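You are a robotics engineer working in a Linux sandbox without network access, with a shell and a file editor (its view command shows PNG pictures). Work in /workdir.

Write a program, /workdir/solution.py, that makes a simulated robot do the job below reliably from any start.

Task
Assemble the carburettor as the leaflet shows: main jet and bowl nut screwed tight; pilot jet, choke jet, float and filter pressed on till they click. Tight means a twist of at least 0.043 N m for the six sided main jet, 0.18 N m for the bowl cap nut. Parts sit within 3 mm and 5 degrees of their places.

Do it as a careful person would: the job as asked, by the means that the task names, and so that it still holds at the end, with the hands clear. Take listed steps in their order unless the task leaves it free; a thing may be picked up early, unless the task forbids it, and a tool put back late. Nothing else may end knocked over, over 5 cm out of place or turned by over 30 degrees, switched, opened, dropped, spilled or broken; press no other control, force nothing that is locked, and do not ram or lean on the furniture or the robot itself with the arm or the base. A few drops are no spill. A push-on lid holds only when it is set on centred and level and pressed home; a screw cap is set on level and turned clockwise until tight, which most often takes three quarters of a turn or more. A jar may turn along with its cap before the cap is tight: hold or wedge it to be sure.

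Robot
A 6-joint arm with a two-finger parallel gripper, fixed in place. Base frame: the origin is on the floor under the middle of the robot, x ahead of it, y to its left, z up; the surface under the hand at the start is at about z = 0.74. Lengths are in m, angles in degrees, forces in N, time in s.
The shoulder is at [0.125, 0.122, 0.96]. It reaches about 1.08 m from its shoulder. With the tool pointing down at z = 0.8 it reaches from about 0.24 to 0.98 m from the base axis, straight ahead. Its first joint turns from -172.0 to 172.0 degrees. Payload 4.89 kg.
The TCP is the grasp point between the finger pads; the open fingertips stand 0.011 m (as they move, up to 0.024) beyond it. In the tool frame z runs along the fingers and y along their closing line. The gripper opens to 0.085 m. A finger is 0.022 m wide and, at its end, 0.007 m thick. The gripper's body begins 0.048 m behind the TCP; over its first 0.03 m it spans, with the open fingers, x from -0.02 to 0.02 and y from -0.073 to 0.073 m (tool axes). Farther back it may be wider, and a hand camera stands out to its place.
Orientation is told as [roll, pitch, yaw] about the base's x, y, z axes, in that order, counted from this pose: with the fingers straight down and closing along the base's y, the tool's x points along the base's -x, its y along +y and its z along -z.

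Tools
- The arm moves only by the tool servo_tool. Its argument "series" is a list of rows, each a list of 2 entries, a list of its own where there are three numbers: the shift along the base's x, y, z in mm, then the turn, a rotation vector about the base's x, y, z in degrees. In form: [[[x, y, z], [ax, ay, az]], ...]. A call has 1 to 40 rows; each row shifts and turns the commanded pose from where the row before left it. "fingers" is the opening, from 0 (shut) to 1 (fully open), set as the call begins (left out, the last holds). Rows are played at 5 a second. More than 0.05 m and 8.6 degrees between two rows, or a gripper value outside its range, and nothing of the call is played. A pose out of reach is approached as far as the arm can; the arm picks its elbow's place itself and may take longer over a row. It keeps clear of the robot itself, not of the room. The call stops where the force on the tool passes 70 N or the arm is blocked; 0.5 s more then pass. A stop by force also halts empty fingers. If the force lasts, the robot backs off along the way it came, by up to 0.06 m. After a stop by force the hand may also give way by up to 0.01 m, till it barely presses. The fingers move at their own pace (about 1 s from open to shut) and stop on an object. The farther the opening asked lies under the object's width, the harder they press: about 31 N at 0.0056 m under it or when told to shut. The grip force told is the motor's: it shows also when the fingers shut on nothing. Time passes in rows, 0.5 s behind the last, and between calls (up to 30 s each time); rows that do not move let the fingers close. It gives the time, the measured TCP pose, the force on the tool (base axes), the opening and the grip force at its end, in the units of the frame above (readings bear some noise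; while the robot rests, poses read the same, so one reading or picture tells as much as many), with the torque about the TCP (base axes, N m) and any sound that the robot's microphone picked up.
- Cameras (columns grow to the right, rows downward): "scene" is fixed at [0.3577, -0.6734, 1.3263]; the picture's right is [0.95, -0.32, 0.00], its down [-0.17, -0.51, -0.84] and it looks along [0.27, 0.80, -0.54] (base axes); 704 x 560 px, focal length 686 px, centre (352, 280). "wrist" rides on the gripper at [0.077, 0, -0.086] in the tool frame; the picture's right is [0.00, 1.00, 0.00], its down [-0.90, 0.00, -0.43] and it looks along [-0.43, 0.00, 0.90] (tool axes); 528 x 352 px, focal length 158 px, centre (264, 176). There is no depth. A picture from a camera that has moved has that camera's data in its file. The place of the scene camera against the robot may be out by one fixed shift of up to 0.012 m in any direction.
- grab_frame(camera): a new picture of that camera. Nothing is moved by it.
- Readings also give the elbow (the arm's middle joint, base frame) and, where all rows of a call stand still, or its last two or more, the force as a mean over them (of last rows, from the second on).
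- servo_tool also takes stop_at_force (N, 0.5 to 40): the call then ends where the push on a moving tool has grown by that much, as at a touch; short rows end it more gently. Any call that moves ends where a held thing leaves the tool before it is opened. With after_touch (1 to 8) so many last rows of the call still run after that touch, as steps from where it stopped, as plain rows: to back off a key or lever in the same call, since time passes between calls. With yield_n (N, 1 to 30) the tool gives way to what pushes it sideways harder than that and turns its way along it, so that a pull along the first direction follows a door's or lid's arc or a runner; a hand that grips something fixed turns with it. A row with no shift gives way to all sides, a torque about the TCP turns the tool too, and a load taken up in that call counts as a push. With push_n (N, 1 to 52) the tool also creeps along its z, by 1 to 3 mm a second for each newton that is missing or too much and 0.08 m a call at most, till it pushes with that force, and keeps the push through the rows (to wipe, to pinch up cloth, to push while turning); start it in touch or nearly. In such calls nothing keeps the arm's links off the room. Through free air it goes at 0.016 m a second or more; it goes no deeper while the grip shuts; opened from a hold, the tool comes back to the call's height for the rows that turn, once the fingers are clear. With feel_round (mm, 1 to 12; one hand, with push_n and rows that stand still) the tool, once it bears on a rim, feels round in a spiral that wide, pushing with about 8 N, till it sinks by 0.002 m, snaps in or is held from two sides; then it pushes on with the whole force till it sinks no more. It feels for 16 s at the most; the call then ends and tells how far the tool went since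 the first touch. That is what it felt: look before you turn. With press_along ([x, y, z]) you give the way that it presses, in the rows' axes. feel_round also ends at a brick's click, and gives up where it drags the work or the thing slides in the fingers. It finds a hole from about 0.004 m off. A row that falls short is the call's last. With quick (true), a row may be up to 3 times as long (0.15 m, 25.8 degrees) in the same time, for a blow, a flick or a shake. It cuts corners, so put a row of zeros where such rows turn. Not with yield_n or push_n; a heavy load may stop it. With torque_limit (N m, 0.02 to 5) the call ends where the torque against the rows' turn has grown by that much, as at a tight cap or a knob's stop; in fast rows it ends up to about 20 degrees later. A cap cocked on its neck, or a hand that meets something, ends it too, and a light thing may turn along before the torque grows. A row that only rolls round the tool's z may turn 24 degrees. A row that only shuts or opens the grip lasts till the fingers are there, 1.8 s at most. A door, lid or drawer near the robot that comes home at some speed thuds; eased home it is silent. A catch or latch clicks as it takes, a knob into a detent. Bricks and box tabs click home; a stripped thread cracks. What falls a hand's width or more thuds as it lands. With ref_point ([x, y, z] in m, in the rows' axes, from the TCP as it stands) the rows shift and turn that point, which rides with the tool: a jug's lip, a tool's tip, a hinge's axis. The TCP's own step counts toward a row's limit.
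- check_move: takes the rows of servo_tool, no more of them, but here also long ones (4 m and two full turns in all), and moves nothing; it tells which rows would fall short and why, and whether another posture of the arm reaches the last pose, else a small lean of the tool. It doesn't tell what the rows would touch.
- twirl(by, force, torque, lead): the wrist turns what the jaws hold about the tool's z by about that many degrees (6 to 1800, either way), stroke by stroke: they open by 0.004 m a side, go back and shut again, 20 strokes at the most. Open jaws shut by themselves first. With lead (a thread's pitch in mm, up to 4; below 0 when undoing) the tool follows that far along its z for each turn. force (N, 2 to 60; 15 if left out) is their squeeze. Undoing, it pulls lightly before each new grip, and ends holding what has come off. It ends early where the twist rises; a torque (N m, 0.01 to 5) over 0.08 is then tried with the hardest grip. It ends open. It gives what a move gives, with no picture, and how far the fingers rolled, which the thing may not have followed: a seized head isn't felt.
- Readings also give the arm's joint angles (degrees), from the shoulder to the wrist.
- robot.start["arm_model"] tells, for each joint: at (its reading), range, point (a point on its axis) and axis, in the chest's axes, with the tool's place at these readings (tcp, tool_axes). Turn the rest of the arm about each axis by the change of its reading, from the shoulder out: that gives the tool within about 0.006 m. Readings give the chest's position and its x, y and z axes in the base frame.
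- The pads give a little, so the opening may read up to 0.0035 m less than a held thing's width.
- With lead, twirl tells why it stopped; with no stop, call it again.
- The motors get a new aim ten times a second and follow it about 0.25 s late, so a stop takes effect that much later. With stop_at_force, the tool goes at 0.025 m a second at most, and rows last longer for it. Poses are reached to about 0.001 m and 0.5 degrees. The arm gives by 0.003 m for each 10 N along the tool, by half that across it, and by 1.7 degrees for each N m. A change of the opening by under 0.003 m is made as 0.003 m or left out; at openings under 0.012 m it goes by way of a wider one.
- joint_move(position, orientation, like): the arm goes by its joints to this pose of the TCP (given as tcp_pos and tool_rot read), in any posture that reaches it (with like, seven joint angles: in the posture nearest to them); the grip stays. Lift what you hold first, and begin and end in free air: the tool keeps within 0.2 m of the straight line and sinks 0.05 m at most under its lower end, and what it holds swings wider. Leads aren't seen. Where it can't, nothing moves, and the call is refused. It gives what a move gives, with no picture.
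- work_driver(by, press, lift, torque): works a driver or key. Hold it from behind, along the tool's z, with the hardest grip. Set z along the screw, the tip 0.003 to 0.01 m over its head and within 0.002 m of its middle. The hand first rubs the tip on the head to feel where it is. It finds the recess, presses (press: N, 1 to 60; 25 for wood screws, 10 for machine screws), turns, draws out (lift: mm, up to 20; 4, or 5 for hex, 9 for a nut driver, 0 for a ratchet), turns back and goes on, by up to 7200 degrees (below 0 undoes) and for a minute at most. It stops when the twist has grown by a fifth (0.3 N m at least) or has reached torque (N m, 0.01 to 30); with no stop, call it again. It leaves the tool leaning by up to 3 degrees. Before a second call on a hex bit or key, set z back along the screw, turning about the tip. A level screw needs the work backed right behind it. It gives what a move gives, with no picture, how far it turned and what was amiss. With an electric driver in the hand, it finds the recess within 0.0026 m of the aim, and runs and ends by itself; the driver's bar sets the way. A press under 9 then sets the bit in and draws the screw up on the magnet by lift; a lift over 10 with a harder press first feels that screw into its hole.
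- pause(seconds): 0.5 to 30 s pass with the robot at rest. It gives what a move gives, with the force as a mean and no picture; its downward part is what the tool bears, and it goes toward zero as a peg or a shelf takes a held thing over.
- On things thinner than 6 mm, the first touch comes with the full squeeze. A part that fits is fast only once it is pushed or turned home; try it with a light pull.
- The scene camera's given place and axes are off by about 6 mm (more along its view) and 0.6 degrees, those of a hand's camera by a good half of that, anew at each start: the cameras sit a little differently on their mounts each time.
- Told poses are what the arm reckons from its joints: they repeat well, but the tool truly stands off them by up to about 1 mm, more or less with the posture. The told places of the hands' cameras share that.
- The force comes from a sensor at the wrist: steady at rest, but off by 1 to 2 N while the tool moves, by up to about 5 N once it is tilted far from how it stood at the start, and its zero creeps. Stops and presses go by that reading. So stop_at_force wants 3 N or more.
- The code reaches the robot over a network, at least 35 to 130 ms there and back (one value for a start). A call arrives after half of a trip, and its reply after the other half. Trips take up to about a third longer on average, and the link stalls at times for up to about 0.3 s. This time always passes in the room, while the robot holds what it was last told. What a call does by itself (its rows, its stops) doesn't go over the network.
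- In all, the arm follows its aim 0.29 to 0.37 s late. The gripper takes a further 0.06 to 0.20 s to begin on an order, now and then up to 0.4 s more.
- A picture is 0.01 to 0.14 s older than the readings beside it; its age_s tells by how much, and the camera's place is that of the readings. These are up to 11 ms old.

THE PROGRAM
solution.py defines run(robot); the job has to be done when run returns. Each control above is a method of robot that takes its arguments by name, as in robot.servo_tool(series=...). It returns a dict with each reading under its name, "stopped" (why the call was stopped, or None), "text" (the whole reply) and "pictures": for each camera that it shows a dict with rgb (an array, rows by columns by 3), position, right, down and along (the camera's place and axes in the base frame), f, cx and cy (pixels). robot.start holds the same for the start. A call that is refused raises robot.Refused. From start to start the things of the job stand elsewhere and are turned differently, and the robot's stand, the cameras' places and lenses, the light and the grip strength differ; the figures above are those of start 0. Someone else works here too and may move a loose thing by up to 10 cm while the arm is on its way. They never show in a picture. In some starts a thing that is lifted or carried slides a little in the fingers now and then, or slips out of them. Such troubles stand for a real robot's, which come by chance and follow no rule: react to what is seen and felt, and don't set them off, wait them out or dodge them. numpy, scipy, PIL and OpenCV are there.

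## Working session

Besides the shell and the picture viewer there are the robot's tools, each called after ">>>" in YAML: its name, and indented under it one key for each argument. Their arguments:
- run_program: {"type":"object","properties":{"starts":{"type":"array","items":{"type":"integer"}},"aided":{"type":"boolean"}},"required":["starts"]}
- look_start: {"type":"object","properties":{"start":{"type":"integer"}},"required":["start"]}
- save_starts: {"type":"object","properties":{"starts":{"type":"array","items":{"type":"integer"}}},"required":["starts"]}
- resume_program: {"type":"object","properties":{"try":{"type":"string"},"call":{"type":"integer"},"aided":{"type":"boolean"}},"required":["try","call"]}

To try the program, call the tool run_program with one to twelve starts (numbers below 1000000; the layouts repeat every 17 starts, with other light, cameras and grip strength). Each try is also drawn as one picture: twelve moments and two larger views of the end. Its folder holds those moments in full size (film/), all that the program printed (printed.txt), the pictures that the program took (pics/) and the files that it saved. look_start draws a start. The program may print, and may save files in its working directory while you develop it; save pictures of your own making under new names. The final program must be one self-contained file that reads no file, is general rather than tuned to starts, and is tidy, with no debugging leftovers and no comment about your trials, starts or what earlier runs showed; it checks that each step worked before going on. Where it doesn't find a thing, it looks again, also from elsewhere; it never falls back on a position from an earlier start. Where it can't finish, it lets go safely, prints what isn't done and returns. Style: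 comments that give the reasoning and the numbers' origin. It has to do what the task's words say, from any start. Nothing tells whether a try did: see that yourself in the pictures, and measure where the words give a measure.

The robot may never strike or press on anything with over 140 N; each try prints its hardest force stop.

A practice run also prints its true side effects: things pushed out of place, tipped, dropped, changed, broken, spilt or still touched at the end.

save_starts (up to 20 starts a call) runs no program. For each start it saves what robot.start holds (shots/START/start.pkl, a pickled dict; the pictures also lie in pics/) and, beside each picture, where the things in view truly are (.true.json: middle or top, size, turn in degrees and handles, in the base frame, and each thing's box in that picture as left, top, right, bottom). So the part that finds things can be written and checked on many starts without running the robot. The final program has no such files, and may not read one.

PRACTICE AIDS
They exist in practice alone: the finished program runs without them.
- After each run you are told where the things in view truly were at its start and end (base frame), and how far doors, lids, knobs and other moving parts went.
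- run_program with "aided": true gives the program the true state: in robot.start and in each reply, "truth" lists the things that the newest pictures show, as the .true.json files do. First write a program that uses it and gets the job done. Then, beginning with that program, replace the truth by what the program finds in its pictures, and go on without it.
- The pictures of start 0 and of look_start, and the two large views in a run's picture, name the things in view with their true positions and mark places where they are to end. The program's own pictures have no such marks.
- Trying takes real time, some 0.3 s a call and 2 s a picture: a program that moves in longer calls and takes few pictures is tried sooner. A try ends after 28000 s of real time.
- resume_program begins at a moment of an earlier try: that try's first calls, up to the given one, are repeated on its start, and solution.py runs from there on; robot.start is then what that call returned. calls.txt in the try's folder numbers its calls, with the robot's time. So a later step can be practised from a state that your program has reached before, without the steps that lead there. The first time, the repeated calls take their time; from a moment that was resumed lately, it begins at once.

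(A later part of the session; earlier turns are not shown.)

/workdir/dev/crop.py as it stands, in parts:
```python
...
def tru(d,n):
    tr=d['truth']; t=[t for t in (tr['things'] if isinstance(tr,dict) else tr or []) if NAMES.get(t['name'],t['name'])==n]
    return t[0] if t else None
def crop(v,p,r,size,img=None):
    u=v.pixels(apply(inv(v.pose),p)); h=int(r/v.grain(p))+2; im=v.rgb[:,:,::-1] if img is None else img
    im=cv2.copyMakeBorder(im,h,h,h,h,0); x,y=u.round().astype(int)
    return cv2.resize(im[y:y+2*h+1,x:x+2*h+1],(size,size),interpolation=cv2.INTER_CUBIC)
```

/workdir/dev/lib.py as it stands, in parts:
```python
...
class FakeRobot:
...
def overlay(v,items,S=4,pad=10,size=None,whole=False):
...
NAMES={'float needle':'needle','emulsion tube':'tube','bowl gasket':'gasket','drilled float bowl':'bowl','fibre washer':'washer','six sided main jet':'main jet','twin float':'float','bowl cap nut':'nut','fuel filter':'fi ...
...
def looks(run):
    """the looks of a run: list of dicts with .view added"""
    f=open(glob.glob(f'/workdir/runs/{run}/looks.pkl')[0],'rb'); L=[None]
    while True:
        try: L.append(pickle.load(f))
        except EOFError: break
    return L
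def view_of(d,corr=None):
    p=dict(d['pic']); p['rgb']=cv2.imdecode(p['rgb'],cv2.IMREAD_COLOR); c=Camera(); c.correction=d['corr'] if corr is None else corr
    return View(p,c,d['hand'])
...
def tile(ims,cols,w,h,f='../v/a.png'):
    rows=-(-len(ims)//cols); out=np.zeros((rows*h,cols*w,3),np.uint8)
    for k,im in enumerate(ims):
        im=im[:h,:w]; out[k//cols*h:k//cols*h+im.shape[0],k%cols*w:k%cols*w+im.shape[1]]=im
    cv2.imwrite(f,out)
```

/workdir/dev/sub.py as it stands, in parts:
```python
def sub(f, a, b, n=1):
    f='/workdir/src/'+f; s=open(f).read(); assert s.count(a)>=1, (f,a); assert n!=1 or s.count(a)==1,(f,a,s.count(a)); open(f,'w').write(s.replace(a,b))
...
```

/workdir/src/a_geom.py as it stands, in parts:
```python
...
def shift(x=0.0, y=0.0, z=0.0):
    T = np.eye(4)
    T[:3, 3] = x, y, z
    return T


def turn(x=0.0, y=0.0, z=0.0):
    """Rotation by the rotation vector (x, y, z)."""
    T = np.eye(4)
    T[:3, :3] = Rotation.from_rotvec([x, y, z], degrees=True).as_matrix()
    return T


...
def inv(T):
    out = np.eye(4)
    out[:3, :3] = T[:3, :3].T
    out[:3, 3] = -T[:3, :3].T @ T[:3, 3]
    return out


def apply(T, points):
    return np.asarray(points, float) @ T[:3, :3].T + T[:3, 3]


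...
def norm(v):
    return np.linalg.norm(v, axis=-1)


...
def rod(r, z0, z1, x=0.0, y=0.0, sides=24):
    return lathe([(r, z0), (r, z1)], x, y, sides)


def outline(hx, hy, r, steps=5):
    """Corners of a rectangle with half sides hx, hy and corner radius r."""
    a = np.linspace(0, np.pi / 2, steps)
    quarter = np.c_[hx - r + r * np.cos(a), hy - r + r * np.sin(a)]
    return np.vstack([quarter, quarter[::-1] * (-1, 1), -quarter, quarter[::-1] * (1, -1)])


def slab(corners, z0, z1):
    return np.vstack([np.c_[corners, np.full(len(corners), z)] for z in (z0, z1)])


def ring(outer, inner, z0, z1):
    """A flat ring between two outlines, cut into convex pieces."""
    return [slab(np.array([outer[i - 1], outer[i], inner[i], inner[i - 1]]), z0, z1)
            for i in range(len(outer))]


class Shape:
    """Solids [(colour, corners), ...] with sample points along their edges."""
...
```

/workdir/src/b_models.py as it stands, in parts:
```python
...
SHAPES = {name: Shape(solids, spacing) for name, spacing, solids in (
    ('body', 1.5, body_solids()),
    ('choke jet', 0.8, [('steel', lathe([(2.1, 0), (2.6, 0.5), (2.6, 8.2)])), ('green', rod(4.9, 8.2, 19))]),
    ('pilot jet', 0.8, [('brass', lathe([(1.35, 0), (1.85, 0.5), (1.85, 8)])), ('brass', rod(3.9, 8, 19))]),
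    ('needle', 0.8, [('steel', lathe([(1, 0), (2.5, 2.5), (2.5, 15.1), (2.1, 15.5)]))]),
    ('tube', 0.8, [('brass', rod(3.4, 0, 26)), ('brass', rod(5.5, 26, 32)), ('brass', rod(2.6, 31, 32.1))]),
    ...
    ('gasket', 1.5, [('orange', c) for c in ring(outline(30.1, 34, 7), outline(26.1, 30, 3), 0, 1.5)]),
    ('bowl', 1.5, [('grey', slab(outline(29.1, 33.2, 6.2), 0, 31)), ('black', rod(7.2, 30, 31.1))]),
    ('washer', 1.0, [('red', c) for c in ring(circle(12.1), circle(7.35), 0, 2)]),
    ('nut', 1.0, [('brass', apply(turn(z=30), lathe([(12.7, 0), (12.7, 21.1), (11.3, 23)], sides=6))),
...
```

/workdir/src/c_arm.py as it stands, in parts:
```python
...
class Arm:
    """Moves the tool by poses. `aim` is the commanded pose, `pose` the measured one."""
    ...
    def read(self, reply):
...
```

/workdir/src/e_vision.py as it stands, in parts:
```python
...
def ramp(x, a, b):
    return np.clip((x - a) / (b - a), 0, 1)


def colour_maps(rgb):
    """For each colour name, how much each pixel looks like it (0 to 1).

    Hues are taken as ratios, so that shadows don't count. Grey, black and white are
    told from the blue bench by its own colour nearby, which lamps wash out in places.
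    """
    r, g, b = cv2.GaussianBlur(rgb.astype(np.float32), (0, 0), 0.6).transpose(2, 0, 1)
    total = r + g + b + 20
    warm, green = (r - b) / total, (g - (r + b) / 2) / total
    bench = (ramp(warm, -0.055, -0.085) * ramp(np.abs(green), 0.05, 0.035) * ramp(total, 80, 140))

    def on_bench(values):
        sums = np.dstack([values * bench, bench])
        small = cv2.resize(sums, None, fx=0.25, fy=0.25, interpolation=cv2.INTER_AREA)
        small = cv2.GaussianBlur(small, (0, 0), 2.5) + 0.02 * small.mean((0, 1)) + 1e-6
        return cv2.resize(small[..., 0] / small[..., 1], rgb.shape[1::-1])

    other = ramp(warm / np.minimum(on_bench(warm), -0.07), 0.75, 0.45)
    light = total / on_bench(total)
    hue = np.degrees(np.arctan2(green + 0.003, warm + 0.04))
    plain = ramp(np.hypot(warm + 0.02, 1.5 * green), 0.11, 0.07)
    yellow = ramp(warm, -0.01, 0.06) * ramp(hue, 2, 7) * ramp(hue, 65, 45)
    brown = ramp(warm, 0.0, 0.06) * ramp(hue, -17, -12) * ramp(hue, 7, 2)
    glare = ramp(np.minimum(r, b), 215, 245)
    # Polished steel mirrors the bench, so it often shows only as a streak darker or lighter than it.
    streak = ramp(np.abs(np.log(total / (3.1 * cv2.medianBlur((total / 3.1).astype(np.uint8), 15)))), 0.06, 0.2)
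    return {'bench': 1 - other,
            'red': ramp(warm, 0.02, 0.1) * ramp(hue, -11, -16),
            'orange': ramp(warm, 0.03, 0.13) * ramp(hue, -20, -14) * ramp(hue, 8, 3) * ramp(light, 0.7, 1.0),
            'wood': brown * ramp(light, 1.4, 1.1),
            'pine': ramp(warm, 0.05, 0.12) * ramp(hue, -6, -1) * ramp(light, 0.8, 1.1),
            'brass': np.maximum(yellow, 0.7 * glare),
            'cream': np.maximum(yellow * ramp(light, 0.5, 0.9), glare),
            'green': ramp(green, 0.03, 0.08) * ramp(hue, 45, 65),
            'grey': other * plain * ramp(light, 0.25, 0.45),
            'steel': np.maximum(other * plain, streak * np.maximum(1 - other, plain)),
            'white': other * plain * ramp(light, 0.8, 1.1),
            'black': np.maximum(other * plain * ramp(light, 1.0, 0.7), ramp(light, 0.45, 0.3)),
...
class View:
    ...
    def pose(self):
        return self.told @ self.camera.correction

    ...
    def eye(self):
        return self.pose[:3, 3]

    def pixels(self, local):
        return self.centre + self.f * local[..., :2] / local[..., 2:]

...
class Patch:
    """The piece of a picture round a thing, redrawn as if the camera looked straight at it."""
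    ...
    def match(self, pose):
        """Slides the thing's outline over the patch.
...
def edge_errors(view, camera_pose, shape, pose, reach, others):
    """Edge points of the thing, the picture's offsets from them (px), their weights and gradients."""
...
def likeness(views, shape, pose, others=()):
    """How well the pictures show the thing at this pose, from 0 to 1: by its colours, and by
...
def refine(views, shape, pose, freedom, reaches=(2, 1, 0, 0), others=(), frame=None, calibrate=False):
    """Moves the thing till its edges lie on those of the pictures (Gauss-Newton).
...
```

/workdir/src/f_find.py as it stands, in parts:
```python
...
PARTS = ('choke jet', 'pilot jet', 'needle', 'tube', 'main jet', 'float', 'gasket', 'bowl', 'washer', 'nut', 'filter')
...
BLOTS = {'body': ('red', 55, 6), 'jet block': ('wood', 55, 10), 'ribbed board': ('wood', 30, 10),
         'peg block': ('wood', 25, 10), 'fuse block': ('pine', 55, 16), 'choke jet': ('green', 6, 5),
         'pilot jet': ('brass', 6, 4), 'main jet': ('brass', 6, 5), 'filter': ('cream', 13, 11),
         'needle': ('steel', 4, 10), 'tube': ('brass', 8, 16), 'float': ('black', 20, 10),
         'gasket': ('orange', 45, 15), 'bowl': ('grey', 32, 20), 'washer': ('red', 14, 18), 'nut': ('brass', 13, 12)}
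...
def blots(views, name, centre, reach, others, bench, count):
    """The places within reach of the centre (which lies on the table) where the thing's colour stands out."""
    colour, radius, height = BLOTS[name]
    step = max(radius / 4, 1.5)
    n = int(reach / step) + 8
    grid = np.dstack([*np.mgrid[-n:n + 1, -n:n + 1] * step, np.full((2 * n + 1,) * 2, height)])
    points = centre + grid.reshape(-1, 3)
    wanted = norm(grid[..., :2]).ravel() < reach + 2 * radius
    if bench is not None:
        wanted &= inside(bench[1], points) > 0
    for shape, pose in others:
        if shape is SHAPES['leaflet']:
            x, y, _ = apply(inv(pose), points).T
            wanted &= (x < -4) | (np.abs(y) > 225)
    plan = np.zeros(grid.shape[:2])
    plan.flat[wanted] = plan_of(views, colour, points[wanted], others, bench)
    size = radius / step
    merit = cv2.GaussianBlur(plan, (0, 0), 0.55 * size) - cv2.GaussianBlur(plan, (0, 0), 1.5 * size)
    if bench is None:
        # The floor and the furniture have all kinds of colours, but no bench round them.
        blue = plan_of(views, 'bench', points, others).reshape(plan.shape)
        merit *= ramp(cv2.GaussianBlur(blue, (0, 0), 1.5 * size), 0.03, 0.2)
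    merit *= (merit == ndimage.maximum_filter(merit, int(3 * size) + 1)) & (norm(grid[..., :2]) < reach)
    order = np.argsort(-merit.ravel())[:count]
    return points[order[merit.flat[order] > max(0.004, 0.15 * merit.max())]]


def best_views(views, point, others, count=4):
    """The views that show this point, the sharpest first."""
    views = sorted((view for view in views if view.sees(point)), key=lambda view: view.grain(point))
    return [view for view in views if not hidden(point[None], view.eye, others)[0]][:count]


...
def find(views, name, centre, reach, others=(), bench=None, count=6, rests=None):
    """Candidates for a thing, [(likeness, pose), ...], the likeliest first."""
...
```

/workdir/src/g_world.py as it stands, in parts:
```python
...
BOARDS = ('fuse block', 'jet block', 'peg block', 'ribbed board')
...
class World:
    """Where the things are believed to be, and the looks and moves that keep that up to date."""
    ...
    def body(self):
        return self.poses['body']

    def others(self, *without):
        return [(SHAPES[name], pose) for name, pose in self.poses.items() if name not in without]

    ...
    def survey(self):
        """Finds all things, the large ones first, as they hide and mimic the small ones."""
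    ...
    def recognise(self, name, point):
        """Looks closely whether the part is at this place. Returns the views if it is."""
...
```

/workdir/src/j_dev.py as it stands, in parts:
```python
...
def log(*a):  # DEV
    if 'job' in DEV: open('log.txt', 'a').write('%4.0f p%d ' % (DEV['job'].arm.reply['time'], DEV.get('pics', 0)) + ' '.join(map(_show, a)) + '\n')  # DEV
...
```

```bash
cd /workdir && cat dev/lib.py dev/gather.py dev/sub.py dev/lg.sh dev/drop.py dev/crop.py
```

```text
import glob,json,pickle,sys,time
for f in sorted(glob.glob('/workdir/src/[a-i]_*.py')): exec(compile(open(f).read(),f,'exec'))
np.set_printoptions(linewidth=200,precision=2,suppress=True)
sys.path.insert(0,'/workdir/dev')
from mont import mont
def pic(f):
    j=json.load(open(f[:-4]+'.json')); j['rgb']=cv2.imread(f)[:,:,::-1].copy(); return j
class FakeRobot:
    def __init__(s,i): s.start=pickle.load(open(f'/workdir/shots/{i}/start.pkl','rb'))
def truth(i):
    th={}
    for c in ('scene','wrist'):
        th.update({t['name']:t for t in json.load(open(f'/workdir/shots/{i}/pics/000_{c}.true.json'))['things']})
    return th
def overlay(v,items,S=4,pad=10,size=None,whole=False):
    U=[]
    for sh,T in items:
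        idx=sh.seen_edges(apply(inv(T),v.eye)); q=apply(inv(v.pose)@T,sh.points[idx]); U.append(v.pixels(q[q[:,2]>20]))
    uv=np.vstack(U)
    if len(uv)==0: return np.zeros((10,10,3),np.uint8)
    lo=np.clip(uv.min(0)-pad,0,None).astype(int); hi=np.minimum(uv.max(0)+pad,v.size).astype(int)
    if whole: lo=np.zeros(2,int); hi=v.size
    if (hi-lo).min()<2: return np.zeros((10,10,3),np.uint8)
    if size: S=size/max(hi-lo)
    im=cv2.resize(v.rgb[lo[1]:hi[1],lo[0]:hi[0],::-1],None,fx=S,fy=S,interpolation=cv2.INTER_CUBIC)
    for p in (uv-lo+0.5)*S-0.5:
        if np.abs(p).max()<1e4: cv2.circle(im,tuple(int(x) for x in np.round(p)),0,(0,255,0),-1)
    return im
PAL={'red':(0,0,255),'orange':(0,140,255),'wood':(30,70,110),'brass':(0,255,255),'green':(0,255,0),'grey':(150,150,150),'black':(120,0,120),'bench':(120,60,0)}
def classes(v):
    M=np.dstack([v.colours[k] for k in PAL]); im=np.array(list(PAL.values()),np.uint8)[M.argmax(2)]; im[M.max(2)<110]=0
    im[v.open==0]//=3
    return im
NAMES={'float needle':'needle','emulsion tube':'tube','bowl gasket':'gasket','drilled float bowl':'bowl','fibre washer':'washer','six sided main jet':'main jet','twin float':'float','bowl cap nut':'nut','fuel filter':'filter','carburettor leaflet':'leaflet','slotted block':'fuse block'}
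def survey(i):
    d=pickle.load(open(glob.glob(f'/workdir/runs/02[678]_start{i}/survey.pkl')[0],'rb'))
    cam,sc=Camera(),Camera(); V={}
    for tag,p,h in d['log']: V.setdefault(tag,[]).append(View(p,sc if tag=='scene' else cam,h))
    th=truth(i)
    for tr in d.get('truth',[]):
        for t in (tr['things'] if isinstance(tr,dict) else tr or []): th[t['name']]=t
    return V,d['B'],{NAMES.get(k,k):t for k,t in th.items()}
def calibrated(i):
    V,B,th=survey(i); B,c=pickle.load(open('/workdir/dev/cal.pkl','rb'))[i]; V['cal'][0].camera.correction=c
    return V,B,th
def tpose(th,n):
    t=th[n]; c=np.array(t['centre'])*1000
    return shift(c[0],c[1],t['foot_top_z'][0]*1000)@turn(z=t['yaw'])
def log(*a): pass
def looks(run):
    """the looks of a run: list of dicts with .view added"""
    f=open(glob.glob(f'/workdir/runs/{run}/looks.pkl')[0],'rb'); L=[None]
    while True:
        try: L.append(pickle.load(f))
        except EOFError: break
    return L
def view_of(d,corr=None):
    p=dict(d['pic']); p['rgb']=cv2.imdecode(p['rgb'],cv2.IMREAD_COLOR); c=Camera(); c.correction=d['corr'] if corr is None else corr
    return View(p,c,d['hand'])
def oth(d,*w): return [(SHAPES[n],T) for n,T in d['poses'].items() if n not in w]
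def tile(ims,cols,w,h,f='../v/a.png'):
    rows=-(-len(ims)//cols); out=np.zeros((rows*h,cols*w,3),np.uint8)
    for k,im in enumerate(ims):
        im=im[:h,:w]; out[k//cols*h:k//cols*h+im.shape[0],k%cols*w:k%cols*w+im.shape[1]]=im
    cv2.imwrite(f,out)
def assemble(job):
    w = job.world
    try: w.survey()
    except Trouble as t: print(t); return
    log('survey', {n: w.foot(n)[:2].round().tolist() for n in w.poses})
    import pickle
    th, f = {}, open('looks.pkl', 'rb')
    try:
        while True:
            tr = pickle.load(f)['truth']
            th.update({t['name']: t for t in (tr['things'] if isinstance(tr, dict) else tr or [])})
    except EOFError: pass
    for n in PARTS:
        p = np.r_[np.array(th[TRUE_NAMES.get(n, n)]['centre'][:2]) * 1000, w.table]
        if n not in w.poses or norm(w.foot(n) - p) > 6: print(n, 'missed', end='; ')
        try: w.look_closely(p, n)
        except Trouble as t: print(n, t)
        log('close', n)
Job.assemble = assemble
def run(robot):
    job = DEV['job'] = Job(robot); job.assemble()
def sub(f, a, b, n=1):
    f='/workdir/src/'+f; s=open(f).read(); assert s.count(a)>=1, (f,a); assert n!=1 or s.count(a)==1,(f,a,s.count(a)); open(f,'w').write(s.replace(a,b))
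def cut(f, a, b, new):
    """replaces from the start of a up to (not including) b"""
    f='/workdir/src/'+f; s=open(f).read(); assert s.count(a)==1,(f,a,s.count(a)); i=s.index(a); j=s.index(b,i+1) if b else len(s); open(f,'w').write(s[:i]+new+s[j:])
#!/bin/bash
# lg.sh run regex : compact log
grep -E "$2" /workdir/runs/$1/log.txt | sed -E 's/ the force on the tool/ F/; s/the twist at the wrist rose.*/TQ/; s/body <([^|]*)\|[^>]*>/b\1/; s/np.float64//; s/^ +//; s/-0\.0([,>| ])/0\1/g; s/([<,| ])0\.0([,>| ])/\10\2/g' | cut -c1-${3:-130}
import random
_servo, _carry = Arm.servo, Job.carry
DROPPED = set()
def carry(job, goal):
    name = job.held[0]
    if name not in DROPPED and name in DROP and norm((goal - job.world.body)[:2, 3]) < 75:
        DROPPED.add(name); DEV['drop'] = name
    try: return _carry(job, goal)
    finally: DEV.pop('drop', None)
def servo(arm, rows, **o):
    if 'drop' in DEV and len(rows) > 4:
        name = DEV.pop('drop'); k = max(1, int(len(rows) * random.uniform(*SPAN)))
        _servo(arm, rows[:k], **o); arm.opening = min(arm.width + 14, 85); r = _servo(arm, [STILL] * 3)
        job = DEV['job']; at = arm.pose @ inv(job.held[1]); t = true_of(job, name)
        log('DROP', name, inv(job.world.body) @ at, '->', t and apply(inv(job.world.body), np.array(t['centre']) * 1000), t and t['tilt'])
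        r['stopped'] = 'the held thing left the tool'; return r
    return _servo(arm, rows, **o)
Arm.servo, Job.carry = servo, carry
DROP, SPAN = PARTS, (0.05, 0.75)
exec(open('/workdir/dev/lib.py').read())
def tru(d,n):
    tr=d['truth']; t=[t for t in (tr['things'] if isinstance(tr,dict) else tr or []) if NAMES.get(t['name'],t['name'])==n]
    return t[0] if t else None
def crop(v,p,r,size,img=None):
    u=v.pixels(apply(inv(v.pose),p)); h=int(r/v.grain(p))+2; im=v.rgb[:,:,::-1] if img is None else img
    im=cv2.copyMakeBorder(im,h,h,h,h,0); x,y=u.round().astype(int)
    return cv2.resize(im[y:y+2*h+1,x:x+2*h+1],(size,size),interpolation=cv2.INTER_CUBIC)
```

```bash
cd /workdir && ls runs | tr '\n' ' ' && ls runs/041_start26 && grep -E "survey|close" runs/041_start26/log.txt | cut -c1-100 && cd dev && cat > t16.py <<'E'
exec(open('/workdir/dev/crop.py').read())
ims=[]
for r in ('041_start26','041_start36','041_start45','037_start31','041_start18','037_start21'):
    L=looks(r); v=view_of(L[9]); ims.append(v.rgb[:,:,::-1])
tile(ims,3,528,352)
L=looks('041_start26'); print(L[9]['truth'] if not isinstance(L[9]['truth'],dict) else L[9]['truth']['things'][0])
E
python3 t16.py | cut -c1-600
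```

```text
002_start0 003_start0 004_start0 005_start0 006_start0 007_start0 007_start13 008_start0 009_start0 010_start0 011_start0 012_start0 013_start0 014_start0 015_start0 016_start0 017_start0 018_start0 019_start0 020_start0 021_start0 022_start0 023_start0 024_start0 025_start0 026_start1 026_start2 026_start3 027_start0 027_start10 027_start11 027_start12 027_start13 027_start14 027_start4 027_start5 027_start6 027_start7 027_start8 027_start9 028_start15 028_start16 029_start0 029_start2 029_start4 029_start9 030_start0 030_start1 030_start10 030_start13 030_start3 030_start5 031_start0 031_start13 031_start5 032_start0 032_start1 032_start10 032_start3 033_start3 034_start3 035_start3 036_start19 036_start21 036_start23 036_start24 037_start19 037_start21 037_start23 037_start24 037_start25 037_start26 037_start28 037_start29 037_start31 037_start32 037_start33 037_start34 041_start18 041_start20 041_start26 041_start30 041_start35 041_start36 041_start45 041_start47 041_start50 041_start63 calls.txt
film
film.png
log.txt
looks.pkl
pics
printed.txt
solution.py
  94 p23 survey {'body': [700.0, -40.0], 'leaflet': [983.0, 16.0], 'other leaflet': [940.0, -719.0],
 107 p25 close choke jet
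 116 p27 close pilot jet
 122 p29 close needle
 128 p31 close tube
 135 p33 close main jet
 140 p35 close float
 148 p37 close gasket
 154 p39 close bowl
 162 p41 close washer
 168 p43 close nut
 174 p45 close filter
[{'name': 'emulsion tube', 'centre': [0.52, -0.043, 0.756], 'size': [0.011, 0.011, 0.032], 'yaw': 52.0, 'tilt': 0, 'foot_top_z': [0.74, 0.772]}, {'name': 'bowl gasket', 'centre': [0.606, -0.153, 0.755], 'size': [0.06, 0.068, 0.002], 'yaw': -76.0, 'tilt': 0, 'foot_top_z': [0.754, 0.755]}, {'name': 'drilled float bowl', 'centre': [0.765, -0.163, 0.756], 'size': [0.058, 0.066, 0.031], 'yaw': 115.0, 'tilt': 0, 'foot_top_z': [0.74, 0.771]}, {'name': 'fibre washer', 'centre': [0.606, 0.037, 0.758], 'size': [0.024, 0.024, 0.002], 'yaw': -121.0, 'tilt': 0, 'foot_top_z': [0.757, 0.759]}, {'name': 'pilo
```

View /workdir/v/a.png

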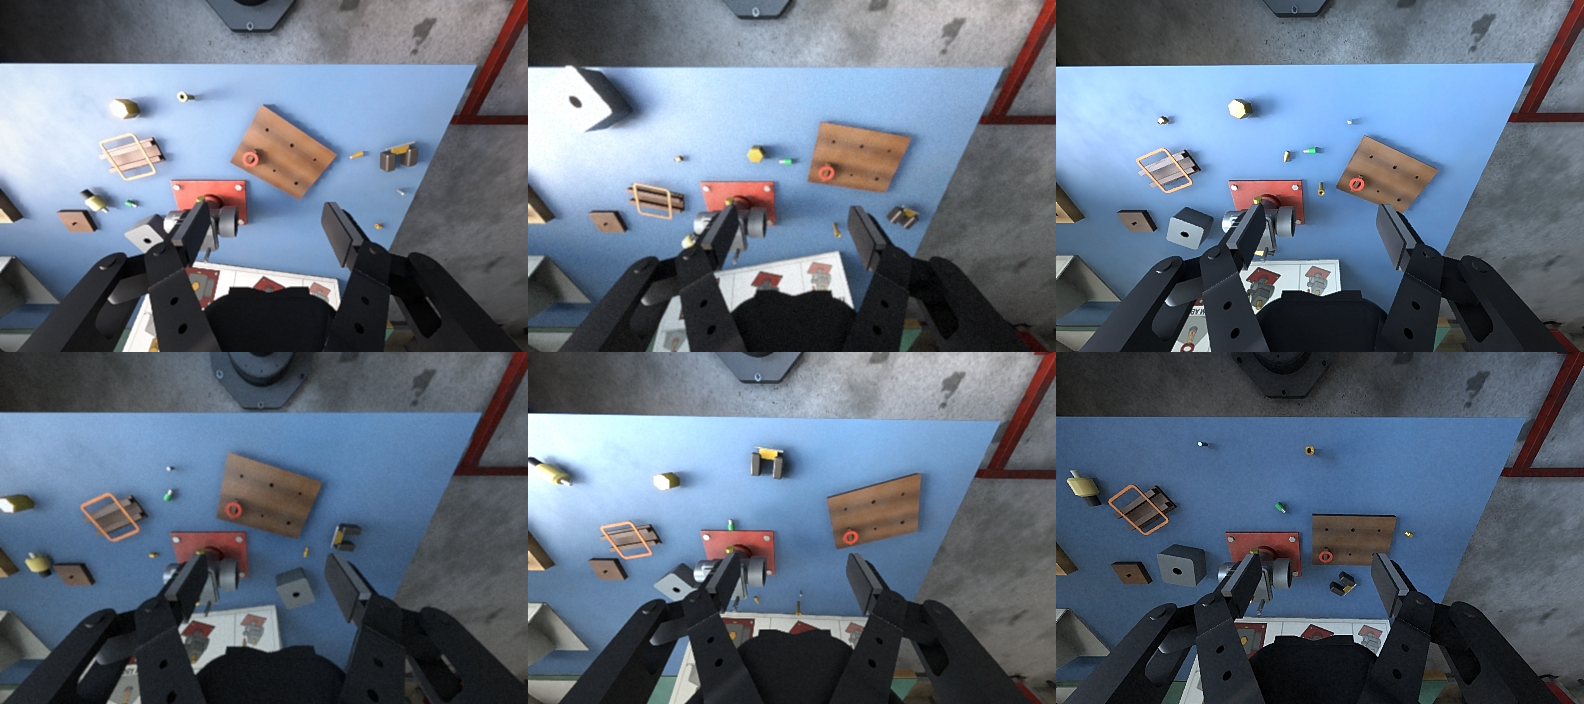

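```bash
cd /workdir/dev && cat > bench.py <<'E'
# offline vision benchmark: python3 bench.py survey|close [run regex] [parts]
exec(open('/workdir/dev/crop.py').read())
import re,os
cv2.setNumThreads(1)
def cases(pat):
    return [r for r in sorted(os.listdir('/workdir/runs')) if re.search(pat,r) and os.path.exists(f'/workdir/runs/{r}/looks.pkl') and os.path.exists(f'/workdir/runs/{r}/log.txt')]
def loglines(r): return [(int(l.split()[1][1:]),' '.join(l.split()[2:])) for l in open(f'/workdir/runs/{r}/log.txt')]
def truths(L,upto):
    th={}
    for d in L[1:upto+1]:
        tr=d['truth']; th.update({NAMES.get(t['name'],t['name']):t for t in (tr['things'] if isinstance(tr,dict) else tr or [])})
    return th
def world_of(r,d,only=None):
    w=World(Arm(FakeRobot(int(r.split('start')[1])%17))); w.poses={n:T for n,T in d['poses'].items() if only is None or n in only}
    w.fitted=set(d['fitted']); w.bench=d['bench']; w.table=w.body[2,3]; w.camera.correction=d['corr']; return w
def err(n,T,t): return norm(apply(T,SHAPES[n].middle)-np.array(t['centre'])*1000)
def tilt(T): return np.degrees(np.arccos(np.clip(T[2,2],-1,1)))
def survey_case(r):
    L=looks(r); n=[p for p,l in loglines(r) if l.startswith('survey')]
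    if not n: return None
    n=n[0]; d=L[n+1]; w=world_of(r,d,('body','leaflet','other leaflet')); n=min(n,15)
    V=[view_of(x,d['corr']) for x in L[1:n+1]]; return w,V,truths(L,n)
def close_cases(r):
    L=looks(r); out=[]
    for p,l in loglines(r):
        m=re.match(r'(close|see) ([a-z ]+?)( \[.*)?$',l)
        if m and p<len(L):
            n=m.group(2); t=tru(L[p],n) or tru(L[p-1],n)
            out.append((n,p,t,L))
    return out
def do_survey(r):
    c=survey_case(r)
    if c is None: return ''
    w,V,th=c; t0=time.time(); w.find_body=lambda:V[:7]; sw=iter([V[7:],[]]); w.sweep=lambda yaw=0:next(sw); w.survey()
    out=[]
    for n in PARTS+BOARDS:
        if n not in w.poses: out.append(n+' MISSED'); continue
        T=w.poses[n]; s=likeness(best_views(V,apply(T,SHAPES[n].middle),w.others(n)),SHAPES[n],T,w.others(n)) or 0
        e=err(n,T,th[n]) if n in th else 0
        if e>5 or s<0.45: out.append('%s e%.0f s%.2f'%(n,e,s))
    return '%s %.0fs %s'%(r,time.time()-t0,'; '.join(out))
def do_close(r,parts=None):
    out=[]
    for n,p,t,L in close_cases(r):
        if parts and n not in parts or t is None: continue
        d=L[p]; w=world_of(r,d); V=[view_of(L[p-1]),view_of(d)]; w.poses.pop(n,None)
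        # where the two optical axes meet
        A=sum(np.eye(3)-np.outer(v.pose[:3,2],v.pose[:3,2]) for v in V); b=sum((np.eye(3)-np.outer(v.told[:3,2],v.told[:3,2]))@v.told[:3,3] for v in V)
        c=np.array(t['centre'])*1000; point=np.r_[c[:2]+(2,-1),w.table]
        if max(norm(v.pixels(apply(inv(v.pose),c))-v.centre) for v in V)>25: continue
        w.look_closely=lambda *a:V
        ok=w.recognise(n,point)
        if not ok: out.append((r,n,p,0,99,0,t['tilt'])); continue
        T=w.poses[n]; out.append((r,n,p,likeness(V,SHAPES[n],T,w.others(n)),err(n,T,t),tilt(T),t['tilt']))
    return out
if __name__=='__main__':
    from multiprocessing import Pool
    from functools import partial
    R=cases(sys.argv[2] if len(sys.argv)>2 else '^0(32|37|41)')
    with Pool(2) as P:
        if sys.argv[1]=='survey':
            for s in P.imap(do_survey,R): print(s,flush=True)
        else:
            rows=sum(P.map(partial(do_close,parts=sys.argv[3:]),R),[])
            for n in PARTS:
                x=[q for q in rows if q[1]==n]
                if x:
                    s=np.array([q[3] for q in x]); print(n,len(x),'score min/10%%/med %.2f %.2f %.2f'%(s.min(),np.percentile(s,10),np.median(s)),'err med %.1f'%np.median([q[4] for q in x]),'|',' '.join('%s/p%d s%.2f e%.1f t%.0f/%.0f'%(q[0][1:3]+'_'+q[0][9:],*q[2:]) for q in x if q[3]<.45 or q[4]>2.2 or abs(q[5]-q[6])>10))
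E
export OMP_NUM_THREADS=1 OPENBLAS_NUM_THREADS=1; time python3 bench.py survey
```

```text
032_start0 17s ribbed board e2 s0.45
032_start1 16s choke jet e9 s0.44
032_start10 22s 
032_start3 19s 
037_start19 25s multiprocessing.pool.RemoteTraceback: 
"""
Traceback (most recent call last):
  File "/workdir/dev/bench.py", line 34, in do_survey
    w,V,th=c; t0=time.time(); w.find_body=lambda:V[:7]; sw=iter([V[7:],[]]); w.sweep=lambda yaw=0:next(sw); w.survey()
                                                                                                            ~~~~~~~~^^
  File "/workdir/src/g_world.py", line 151, in survey
    self.take_stock(self.sweep(70), missing)
    ~~~~~~~~~~~~~~~^^^^^^^^^^^^^^^^^^^^^^^^^
  File "/workdir/src/g_world.py", line 165, in take_stock
    found = find(views, name, centre, reach, others, self.bench, 10, rests)
  File "/workdir/src/f_find.py", line 140, in find
    for blot in blots(views, name, centre, reach, others, bench, count):
                ~~~~~^^^^^^^^^^^^^^^^^^^^^^^^^^^^^^^^^^^^^^^^^^^^^^^^^^
  File "/workdir/src/f_find.py", line 104, in blots
    plan.flat[wanted] = plan_of(views, colour, points[wanted], others, bench)
                        ~~~~~~~^^^^^^^^^^^^^^^^^^^^^^^^^^^^^^^^^^^^^^^^^^^^^^
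  File "/workdir/src/f_find.py", line 75, in plan_of
    return np.maximum(mean - 0.4 * doubt, 0) * (1 - 0.5 * share.max(0) ** 3)
                                                          ~~~~~~~~~^^^
ValueError: zero-size array to reduction operation maximum which has no identity
"""

The above exception was the direct cause of the following exception:

Traceback (most recent call last):
  File "/workdir/dev/bench.py", line 62, in <module>
    for s in P.imap(do_survey,R): print(s,flush=True)
             ~~~~~~^^^^^^^^^^^^^
ValueError: zero-size array to reduction operation maximum which has no identity

real	1m4.734s
user	2m4.506s
sys	0m1.940s
```

```bash
cd /workdir/dev && export OMP_NUM_THREADS=1 OPENBLAS_NUM_THREADS=1; time python3 bench.py close
```

```text
choke jet 30 score min/10%/med 0.53 0.62 0.68 err med 0.9 | 
pilot jet 31 score min/10%/med 0.68 0.70 0.73 err med 1.0 | 
needle 24 score min/10%/med 0.48 0.49 0.61 err med 1.1 | 
tube 28 score min/10%/med 0.56 0.64 0.68 err med 1.1 | 
main jet 28 score min/10%/med 0.56 0.64 0.71 err med 1.3 | 41_30/p25 s0.56 e3.1 t180/90
float 27 score min/10%/med 0.41 0.47 0.54 err med 1.3 | 41_20/p35 s0.41 e3.2 t0/0 41_36/p35 s0.44 e0.9 t0/0
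gasket 23 score min/10%/med 0.00 0.11 0.69 err med 1.0 | 41_20/p37 s0.00 e99.0 t0/0 41_26/p37 s0.00 e99.0 t0/0 41_36/p37 s0.00 e99.0 t0/0
bowl 110 score min/10%/med 0.00 0.00 0.49 err med 0.8 | 32_0/p75 s0.84 e0.6 t180/0 32_1/p66 s0.79 e0.5 t180/0 32_10/p62 s0.87 e0.9 t180/0 32_3/p58 s0.76 e0.3 t180/0 37_25/p58 s0.76 e0.7 t180/0 37_28/p54 s0.76 e0.7 t180/0 37_28/p58 s0.80 e0.4 t180/0 37_28/p62 s0.79 e0.5 t180/0 37_28/p66 s0.80 e0.6 t180/0 37_28/p70 s0.78 e0.5 t180/0 37_28/p74 s0.78 e0.5 t180/0 37_28/p78 s0.77 e0.5 t180/0 37_28/p82 s0.79 e0.5 t180/0 37_28/p86 s0.80 e0.3 t180/0 37_28/p90 s0.78 e0.3 t180/0 37_28/p97 s0.80 e0.6 t180/0 37_28/p101 s0.79 e0.6 t180/0 37_28/p105 s0.80 e0.7 t180/0 37_28/p109 s0.80 e0.5 t180/0 37_28/p113 s0.79 e0.4 t180/0 37_28/p117 s0.80 e0.4 t180/0 37_28/p121 s0.79 e0.6 t180/0 37_28/p125 s0.77 e0.3 t180/0 37_28/p129 s0.79 e0.4 t180/0 37_28/p133 s0.79 e0.4 t180/0 37_28/p137 s0.80 e0.7 t180/0 37_28/p141 s0.78 e0.4 t180/0 37_28/p145 s0.80 e0.6 t180/0 37_28/p149 s0.80 e0.6 t180/0 37_28/p153 s0.79 e0.7 t180/0 37_28/p157 s0.79 e0.5 t180/0 37_31/p73 s0.43 e1.1 t0/0 37_31/p77 s0.44 e0.9 t180/0 37_31/p81 s0.46 e0.3 t180/0 37_31/p85 s0.45 e0.7 t180/0 37_31/p89 s0.45 e0.8 t180/0 37_31/p93 s0.47 e0.7 t180/0 37_31/p97 s0.48 e1.0 t180/0 37_31/p101 s0.00 e99.0 t0/0 37_31/p105 s0.47 e0.3 t180/0 37_31/p109 s0.45 e0.5 t180/0 37_31/p113 s0.47 e0.4 t180/0 37_31/p117 s0.00 e99.0 t0/0 37_31/p121 s0.47 e0.5 t180/0 37_31/p125 s0.00 e99.0 t0/0 37_31/p129 s0.46 e0.9 t180/0 37_31/p133 s0.45 e1.0 t180/0 37_31/p137 s0.48 e0.9 t180/0 37_31/p141 s0.00 e99.0 t0/0 37_31/p145 s0.46 e0.7 t180/0 37_31/p149 s0.47 e0.9 t180/0 37_31/p153 s0.00 e99.0 t0/0 37_31/p157 s0.47 e0.8 t180/0 37_31/p161 s0.47 e0.6 t180/0 37_31/p165 s0.48 e0.8 t180/0 37_31/p169 s0.00 e99.0 t0/0 37_31/p173 s0.47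 e0.7 t180/0 37_31/p177 s0.00 e99.0 t0/0 37_31/p181 s0.00 e99.0 t0/0 37_31/p185 s0.00 e99.0 t0/0 37_31/p195 s0.00 e99.0 t0/0 37_31/p197 s0.00 e99.0 t0/0 37_31/p199 s0.47 e0.9 t180/0 37_31/p203 s0.46 e1.2 t180/0 37_31/p207 s0.46 e0.8 t180/0 37_31/p211 s0.00 e99.0 t0/0 37_31/p215 s0.00 e99.0 t0/0 37_31/p219 s0.00 e99.0 t0/0 37_31/p229 s0.00 e99.0 t0/0 37_31/p231 s0.00 e99.0 t0/0 37_31/p233 s0.43 e0.5 t180/0 37_31/p237 s0.00 e99.0 t0/0 37_31/p241 s0.00 e99.0 t0/0 37_31/p245 s0.00 e99.0 t0/0 37_31/p255 s0.00 e99.0 t0/0 37_31/p257 s0.00 e99.0 t0/0 37_31/p269 s0.47 e0.8 t180/0 37_31/p273 s0.48 e0.7 t180/0 37_31/p277 s0.00 e99.0 t0/0 37_31/p281 s0.45 e0.6 t180/0 37_31/p285 s0.46 e0.9 t180/0 37_32/p58 s0.83 e1.6 t180/0 37_32/p62 s0.51 e9.0 t180/16 37_32/p66 s0.46 e10.1 t180/18 37_32/p70 s0.44 e10.2 t180/18 37_32/p88 s0.39 e11.7 t180/164 37_32/p96 s0.54 e4.1 t180/175 37_32/p100 s0.37 e18.6 t90/180 37_32/p104 s0.46 e16.0 t0/180 37_32/p107 s0.50 e12.6 t180/159 37_32/p110 s0.54 e15.0 t180/159 37_32/p113 s0.53 e14.9 t180/159 41_18/p31 s0.78 e1.2 t180/0 41_20/p39 s0.88 e0.6 t180/0 41_26/p39 s0.80 e0.6 t180/0 41_30/p31 s0.87 e1.4 t180/0 41_36/p39 s0.81 e0.2 t180/0 41_45/p31 s0.59 e0.9 t180/0 41_47/p31 s0.80 e0.6 t180/0 41_50/p39 s0.84 e1.2 t180/0 41_63/p31 s0.83 e0.5 t180/0
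washer 28 score min/10%/med 0.59 0.70 0.75 err med 0.9 | 37_25/p86 s0.83 e0.8 t0/180
nut 19 score min/10%/med 0.61 0.75 0.80 err med 1.6 | 37_29/p68 s0.81 e2.3 t0/0
filter 27 score min/10%/med 0.61 0.64 0.70 err med 1.3 | 41_45/p37 s0.68 e2.3 t90/90
real	3m22.092s
user	6m35.991s
sys	0m1.563s
```

```bash
cd /workdir && for r in runs/032_* runs/037_*; do b=$(basename $r); grep -B3 -E "SLIP" $r/log.txt | grep -E "lifted|SLIP|grip|hover" | sed -E 's/<([^|]*)\|[^>]*>/<\1>/' | cut -c1-110 | head -12 | sed "s/^/${b:9} /"; done | head -70
```

```text
19  281 p33 grip tube 10.50 34.00
19  282 p34 lifted TRUE -0.6,-0.4,-0.2 tilt 0
19  284 p35 SLIP tube <38.8,146.9,92.7> TRUE -23.1,45.0,-105.5 tilt 87
19  311 p40 grip tube 10.10 33.90
19  312 p41 lifted TRUE -0.3,0.2,-1.2 tilt 86
19  314 p42 SLIP tube <32.1,189.1,146.9> TRUE -32.8,3.0,-145.1 tilt 87
19  671 p69 grip bowl 58.10 32.90
19  673 p70 SLIP bowl <-177.7,-178.3,22.7> TRUE 2.1,2.2,-23.0 tilt 0
25  743 p70 grip washer 23.30 27.60
25  744 p71 lifted TRUE -0.2,-0.3,-0.4 tilt 0
25  747 p72 SLIP washer <-12.9,26.7,149.5> TRUE -9.9,52.5,-150.2 tilt 0
25  870 p80 grip washer 22.10 24.20
25  872 p81 lifted TRUE 0.6,0.1,0.0 tilt 0
25  876 p82 SLIP washer <-51.9,110.5,102.4> TRUE -107.5,48.9,-95.1 tilt 153
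28 1044 p91 grip bowl 65.90 43.60
28 1046 p92 lifted TRUE -0.1,0.5,0.1 tilt 0
28 1048 p93 SLIP bowl <60.1,-160.5,97.5> TRUE 13.8,2.5,-66.2 tilt 1
28 1741 p158 grip bowl 65.90 43.60
28 1742 p159 lifted TRUE -0.2,0.3,0.0 tilt 0
28 1745 p160 SLIP bowl <60.1,-160.1,91.4> TRUE -8.2,7.2,-60.1 tilt 0
32  797 p71 grip bowl 66.00 42.70
32  798 p72 lifted TRUE 0.0,-0.4,9.1 tilt 18
32  800 p73 SLIP bowl <-39.5,-160.2,97.6> TRUE 87.6,32.9,-64.6 tilt 178
32  843 p78 grip bowl 58.10 41.70
32  844 p79 lifted TRUE 0.4,-0.5,-3.8 tilt 180
32  848 p80 SLIP bowl <9.0,-140.8,96.2> TRUE 9.2,2.4,-64.2 tilt 180
32  991 p92 SLIP bowl <-0.4,-0.9,130.4> TRUE 0.1,-0.4,4.5 tilt 171
```

```bash
cd /workdir/dev && cat > t17.py <<'E'
exec(open('/workdir/dev/crop.py').read())
ims=[]
for r,ps,n in (('037_start32',(58,96,100,104),'bowl'),('037_start31',(73,101),'bowl'),('041_start45',(31,),'bowl'),('041_start20',(39,),'bowl'),('041_start20',(36,37),'gasket'),('041_start26',(36,37),'gasket'),('041_start36',(36,37),'gasket'),('041_start20',(34,35),'float')):
    L=looks(r)
    for p in ps:
        t=tru(L[p],n); ims.append(crop(view_of(L[p]),np.array(t['centre'])*1000,60,190))
tile(ims,8,190,190)
E
python3 t17.py
```

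```text
(no output)
```

View /workdir/v/a.png

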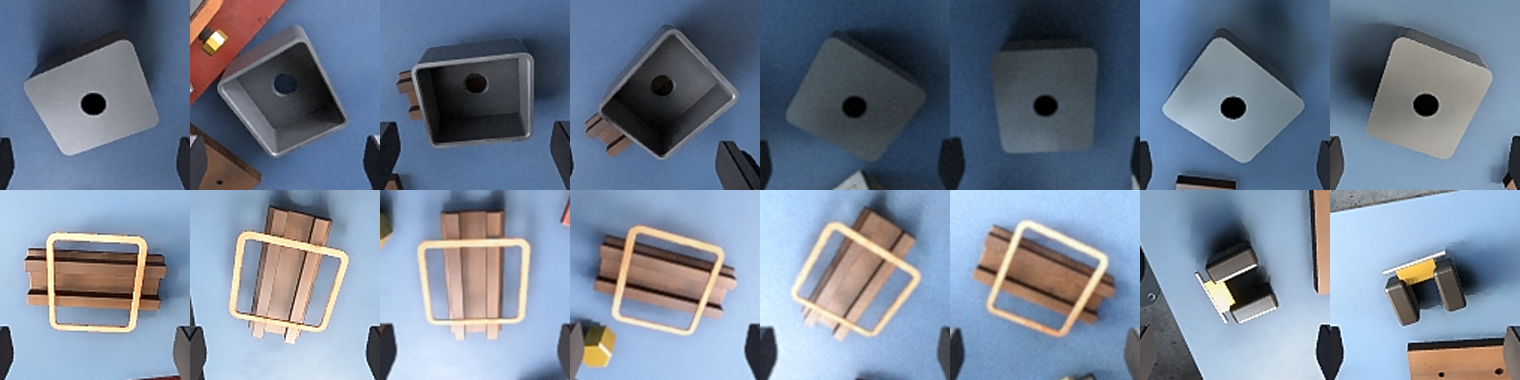

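```bash
cd /workdir/dev && cat > t18.py <<'E'
exec(open('/workdir/dev/bench.py').read().split("if __name__")[0])
def bowl(w,t,ri):
    return Shape([('grey', c) for c in ring(outline(29.1, 33.2, 6.2,3), outline(29.1-w, 33.2-w, ri,3), 0, 31-t)]+[('grey', slab(outline(29.1, 33.2, 6.2,3), 31-t, 31)), ('black', rod(7.2, 31-t-.1, 31.1))],1.5)
ims=[]
for r,p,flip in (('037_start32',58,0),('037_start32',96,1),('037_start32',100,1),('037_start32',104,1)):
    L=looks(r); V=[view_of(L[p-1]),view_of(L[p])]; t=tru(L[p],'bowl'); sh=bowl(2.5,2.5,3.5)
    best=[]
    for f in (0,1):
      c=[]
      for yaw in range(0,180,15):
        T=shift(*np.array(t['centre'])*1000)@turn(z=yaw)@turn(x=180*f)@shift(z=-15.5)
        T=refine(V,sh,T,(3,3,2,5,5,10),(5,3,2,1,0,0)); c.append((likeness(V,sh,T),T))
      s,T=max(c,key=lambda x:x[0]); v=V[1]; e=edge_errors(v,v.pose,sh,T,0,())
      print(r,p,f,round(s,2),'col %.2f edge %.2f'%(Patch(v,sh,T).match(T)[0],e[3].sum()/e[5].sum()),tilt(T).round())
      if f==flip: ims.append(overlay(v,[(sh,T)],size=380))
tile(ims,4,380,380)
E
python3 t18.py
```

```text
037_start32 58 0 0.82 col 0.89 edge 0.71 0.0
037_start32 58 1 0.52 col 0.61 edge 0.32 180.0
037_start32 96 0 0.56 col 0.72 edge 0.30 3.0
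037_start32 96 1 0.43 col 0.50 edge 0.38 177.0
037_start32 100 0 0.59 col 0.51 edge 0.69 0.0
037_start32 100 1 0.58 col 0.56 edge 0.56 180.0
037_start32 104 0 0.68 col 0.56 edge 0.73 0.0
037_start32 104 1 0.67 col 0.64 edge 0.52 180.0
```

View /workdir/v/a.png

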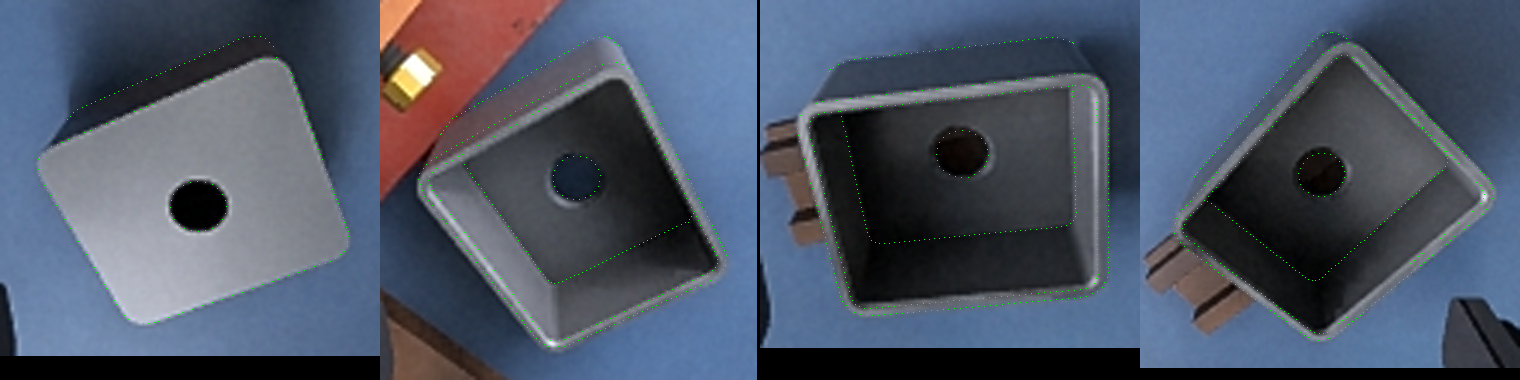

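```bash
cd /workdir/dev && cat > e1.py <<'E'
from sub import *
sub('b_models.py',"""    ('bowl', 1.5, [('grey', slab(outline(29.1, 33.2, 6.2), 0, 31)), ('black', rod(7.2, 30, 31.1))]),
""","""    ('bowl', 1.5, [('grey', c) for c in ring(outline(29.1, 33.2, 6.2, 3), outline(26.3, 30.4, 3.4, 3), 0, 28.5)]
     + [('grey', slab(outline(29.1, 33.2, 6.2, 3), 28.5, 31)), ('black', rod(7.2, 28.4, 31.1))]),
""")
sub('e_vision.py',"""    bench = (ramp(warm, -0.055, -0.085) * ramp(np.abs(green), 0.05, 0.035) * ramp(total, 80, 140))
""","""    bench = ramp(warm, -0.055, -0.085) * ramp(np.abs(green), 0.05, 0.035) * ramp(total, 80, 140)
    # Grey metal in the shade is bluish too, but half as much as the bench, by ratio and by difference.
    if (bench > 0.5).any():
        bench *= np.maximum(*(ramp(x / np.median(x[bench > 0.5]), 0.5, 0.7) for x in (warm, r - b)))
""")
sub('e_vision.py',"""    glare = ramp(np.minimum(r, b), 215, 245)
""","""    glare = ramp(np.minimum(r, b), 215, 245)
    # Under a lamp the red channel clips first, which turns orange into pale yellow.
    clipped = ramp(r, 215, 240) * ramp(warm, 0.0, 0.06) * ramp(hue, -20, -14) * ramp(hue, 30, 22)
""")
sub('e_vision.py',"""            'orange': ramp(warm, 0.03, 0.13) * ramp(hue, -20, -14) * ramp(hue, 8, 3) * ramp(light, 0.7, 1.0),
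""","""            'orange': np.maximum(ramp(warm, 0.03, 0.13) * ramp(hue, -20, -14) * ramp(hue, 8, 3)
                                 * ramp(light, 0.7, 1.0), clipped),
""")
sub('f_find.py',"""    colour, radius, height = BLOTS[name]
""","""    if not views:
        return []
    colour, radius, height = BLOTS[name]
""")
E
python3 e1.py; export OMP_NUM_THREADS=1 OPENBLAS_NUM_THREADS=1; time python3 bench.py survey
```

```text
032_start0 21s 
032_start1 18s choke jet e9 s0.44
032_start10 22s 
032_start3 20s 
037_start19 20s 
037_start21 21s needle MISSED; jet block MISSED; ribbed board e1 s0.44
037_start23 23s 
037_start24 22s 
037_start25 21s 
037_start26 33s gasket e1 s0.37; fuse block MISSED
037_start28 22s 
037_start29 21s 
037_start31 21s 
037_start32 21s ribbed board MISSED
037_start33 18s needle e1 s0.40
037_start34 21s gasket e2 s0.45
041_start18 21s fuse block e0 s0.42
041_start20 23s fuse block e0 s0.34
041_start26 32s float e3 s0.42; gasket e1 s0.35; fuse block MISSED
041_start30 23s 
041_start35 20s 
041_start36 32s pilot jet e1 s0.43; fuse block MISSED
041_start45 20s needle e326 s0.00; ribbed board MISSED
041_start47 23s 
041_start50 27s 
041_start63 21s 
real	5m9.376s
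user	9m46.921s
sys	0m7.759s
```

```bash
cd /workdir/dev && cat > t19.py <<'E'
exec(open('/workdir/dev/bench.py').read().split("if __name__")[0])
ims=[];ims2=[]
for r,n in (('037_start21','jet block'),('037_start21','needle'),('041_start26','fuse block'),('041_start36','fuse block'),('037_start32','ribbed board'),('041_start45','ribbed board'),('041_start45','needle'),('041_start26','gasket'),('037_start33','needle'),('032_start1','choke jet')):
    w,V,th=survey_case(r); t=th.get(n)
    if t is None:
        t=th['washer' if n=='jet block' else 'gasket']
    c=np.array(t['centre'])*1000; v=best_views(V,c,[])[0]; R=max(SHAPES[n].radius*1.2,22)
    ims.append(crop(v,c,R,155)); ims2.append(crop(v,c,R,155,np.dstack([v.colours[BLOTS[n][0]]]*3)))
    u=v.pixels(apply(inv(v.pose),c)).round().astype(int); px=v.rgb[u[1]-2:u[1]+3,u[0]-2:u[0]+3].reshape(-1,3).mean(0); r_,g,b=px; T=px.sum()+20
    f=find(V,n,np.r_[c[:2],w.table],30,w.others(),w.bench,3,1)
    print(r,n,u,px.round(),'warm %.2f hue %.0f'%((r_-b)/T,np.degrees(np.arctan2((g-(r_+b)/2)/T+.003,(r_-b)/T+.04))),[round(x[0],2) for x in f[:3]], n in th)
tile(ims+ims2,10,155,155)
E
python3 t19.py
```

```text
037_start21 jet block [503  46] [87. 70. 56.] warm 0.13 hue -0 [np.float64(0.52), np.float64(0.28)] True
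037_start21 needle [ 2 92] [47. 65. 91.] warm -0.20 hue -175 [np.float64(0.53)] True
041_start26 fuse block [132  58] [243. 246. 230.] warm 0.02 hue 15 [np.float64(0.16), np.float64(0.13)] True
041_start36 fuse block [39 69] [229. 205. 192.] warm 0.06 hue -3 [np.float64(0.04), np.float64(0.04), np.float64(0.02)] False
037_start32 ribbed board [324  17] [112.  92.  86.] warm 0.08 hue -9 [np.float64(0.32), np.float64(0.13)] True
041_start45 ribbed board [324  31] [135. 122. 118.] warm 0.04 hue -5 [np.float64(0.22), np.float64(0.13)] True
041_start45 needle [146  47] [123. 154. 189.] warm -0.14 hue -179 [np.float64(0.44)] True
041_start26 gasket [159  68] [198. 163. 150.] warm 0.09 hue -7 [np.float64(0.36), np.float64(0.12), np.float64(0.08)] True
037_start33 needle [513 169] [54. 72. 94.] warm -0.16 hue -178 [np.float64(0.4), np.float64(0.4)] True
032_start1 choke jet [148   1] [nan nan nan] warm nan hue nan [np.float64(0.45), np.float64(0.43), np.float64(0.41)] True/workdir/dev/t19.py:9: RuntimeWarning: Mean of empty slice.
  u=v.pixels(apply(inv(v.pose),c)).round().astype(int); px=v.rgb[u[1]-2:u[1]+3,u[0]-2:u[0]+3].reshape(-1,3).mean(0); r_,g,b=px; T=px.sum()+20
numpy/_core/_methods.py:136: RuntimeWarning: invalid value encountered in divide
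  ret = um.true_divide(
```

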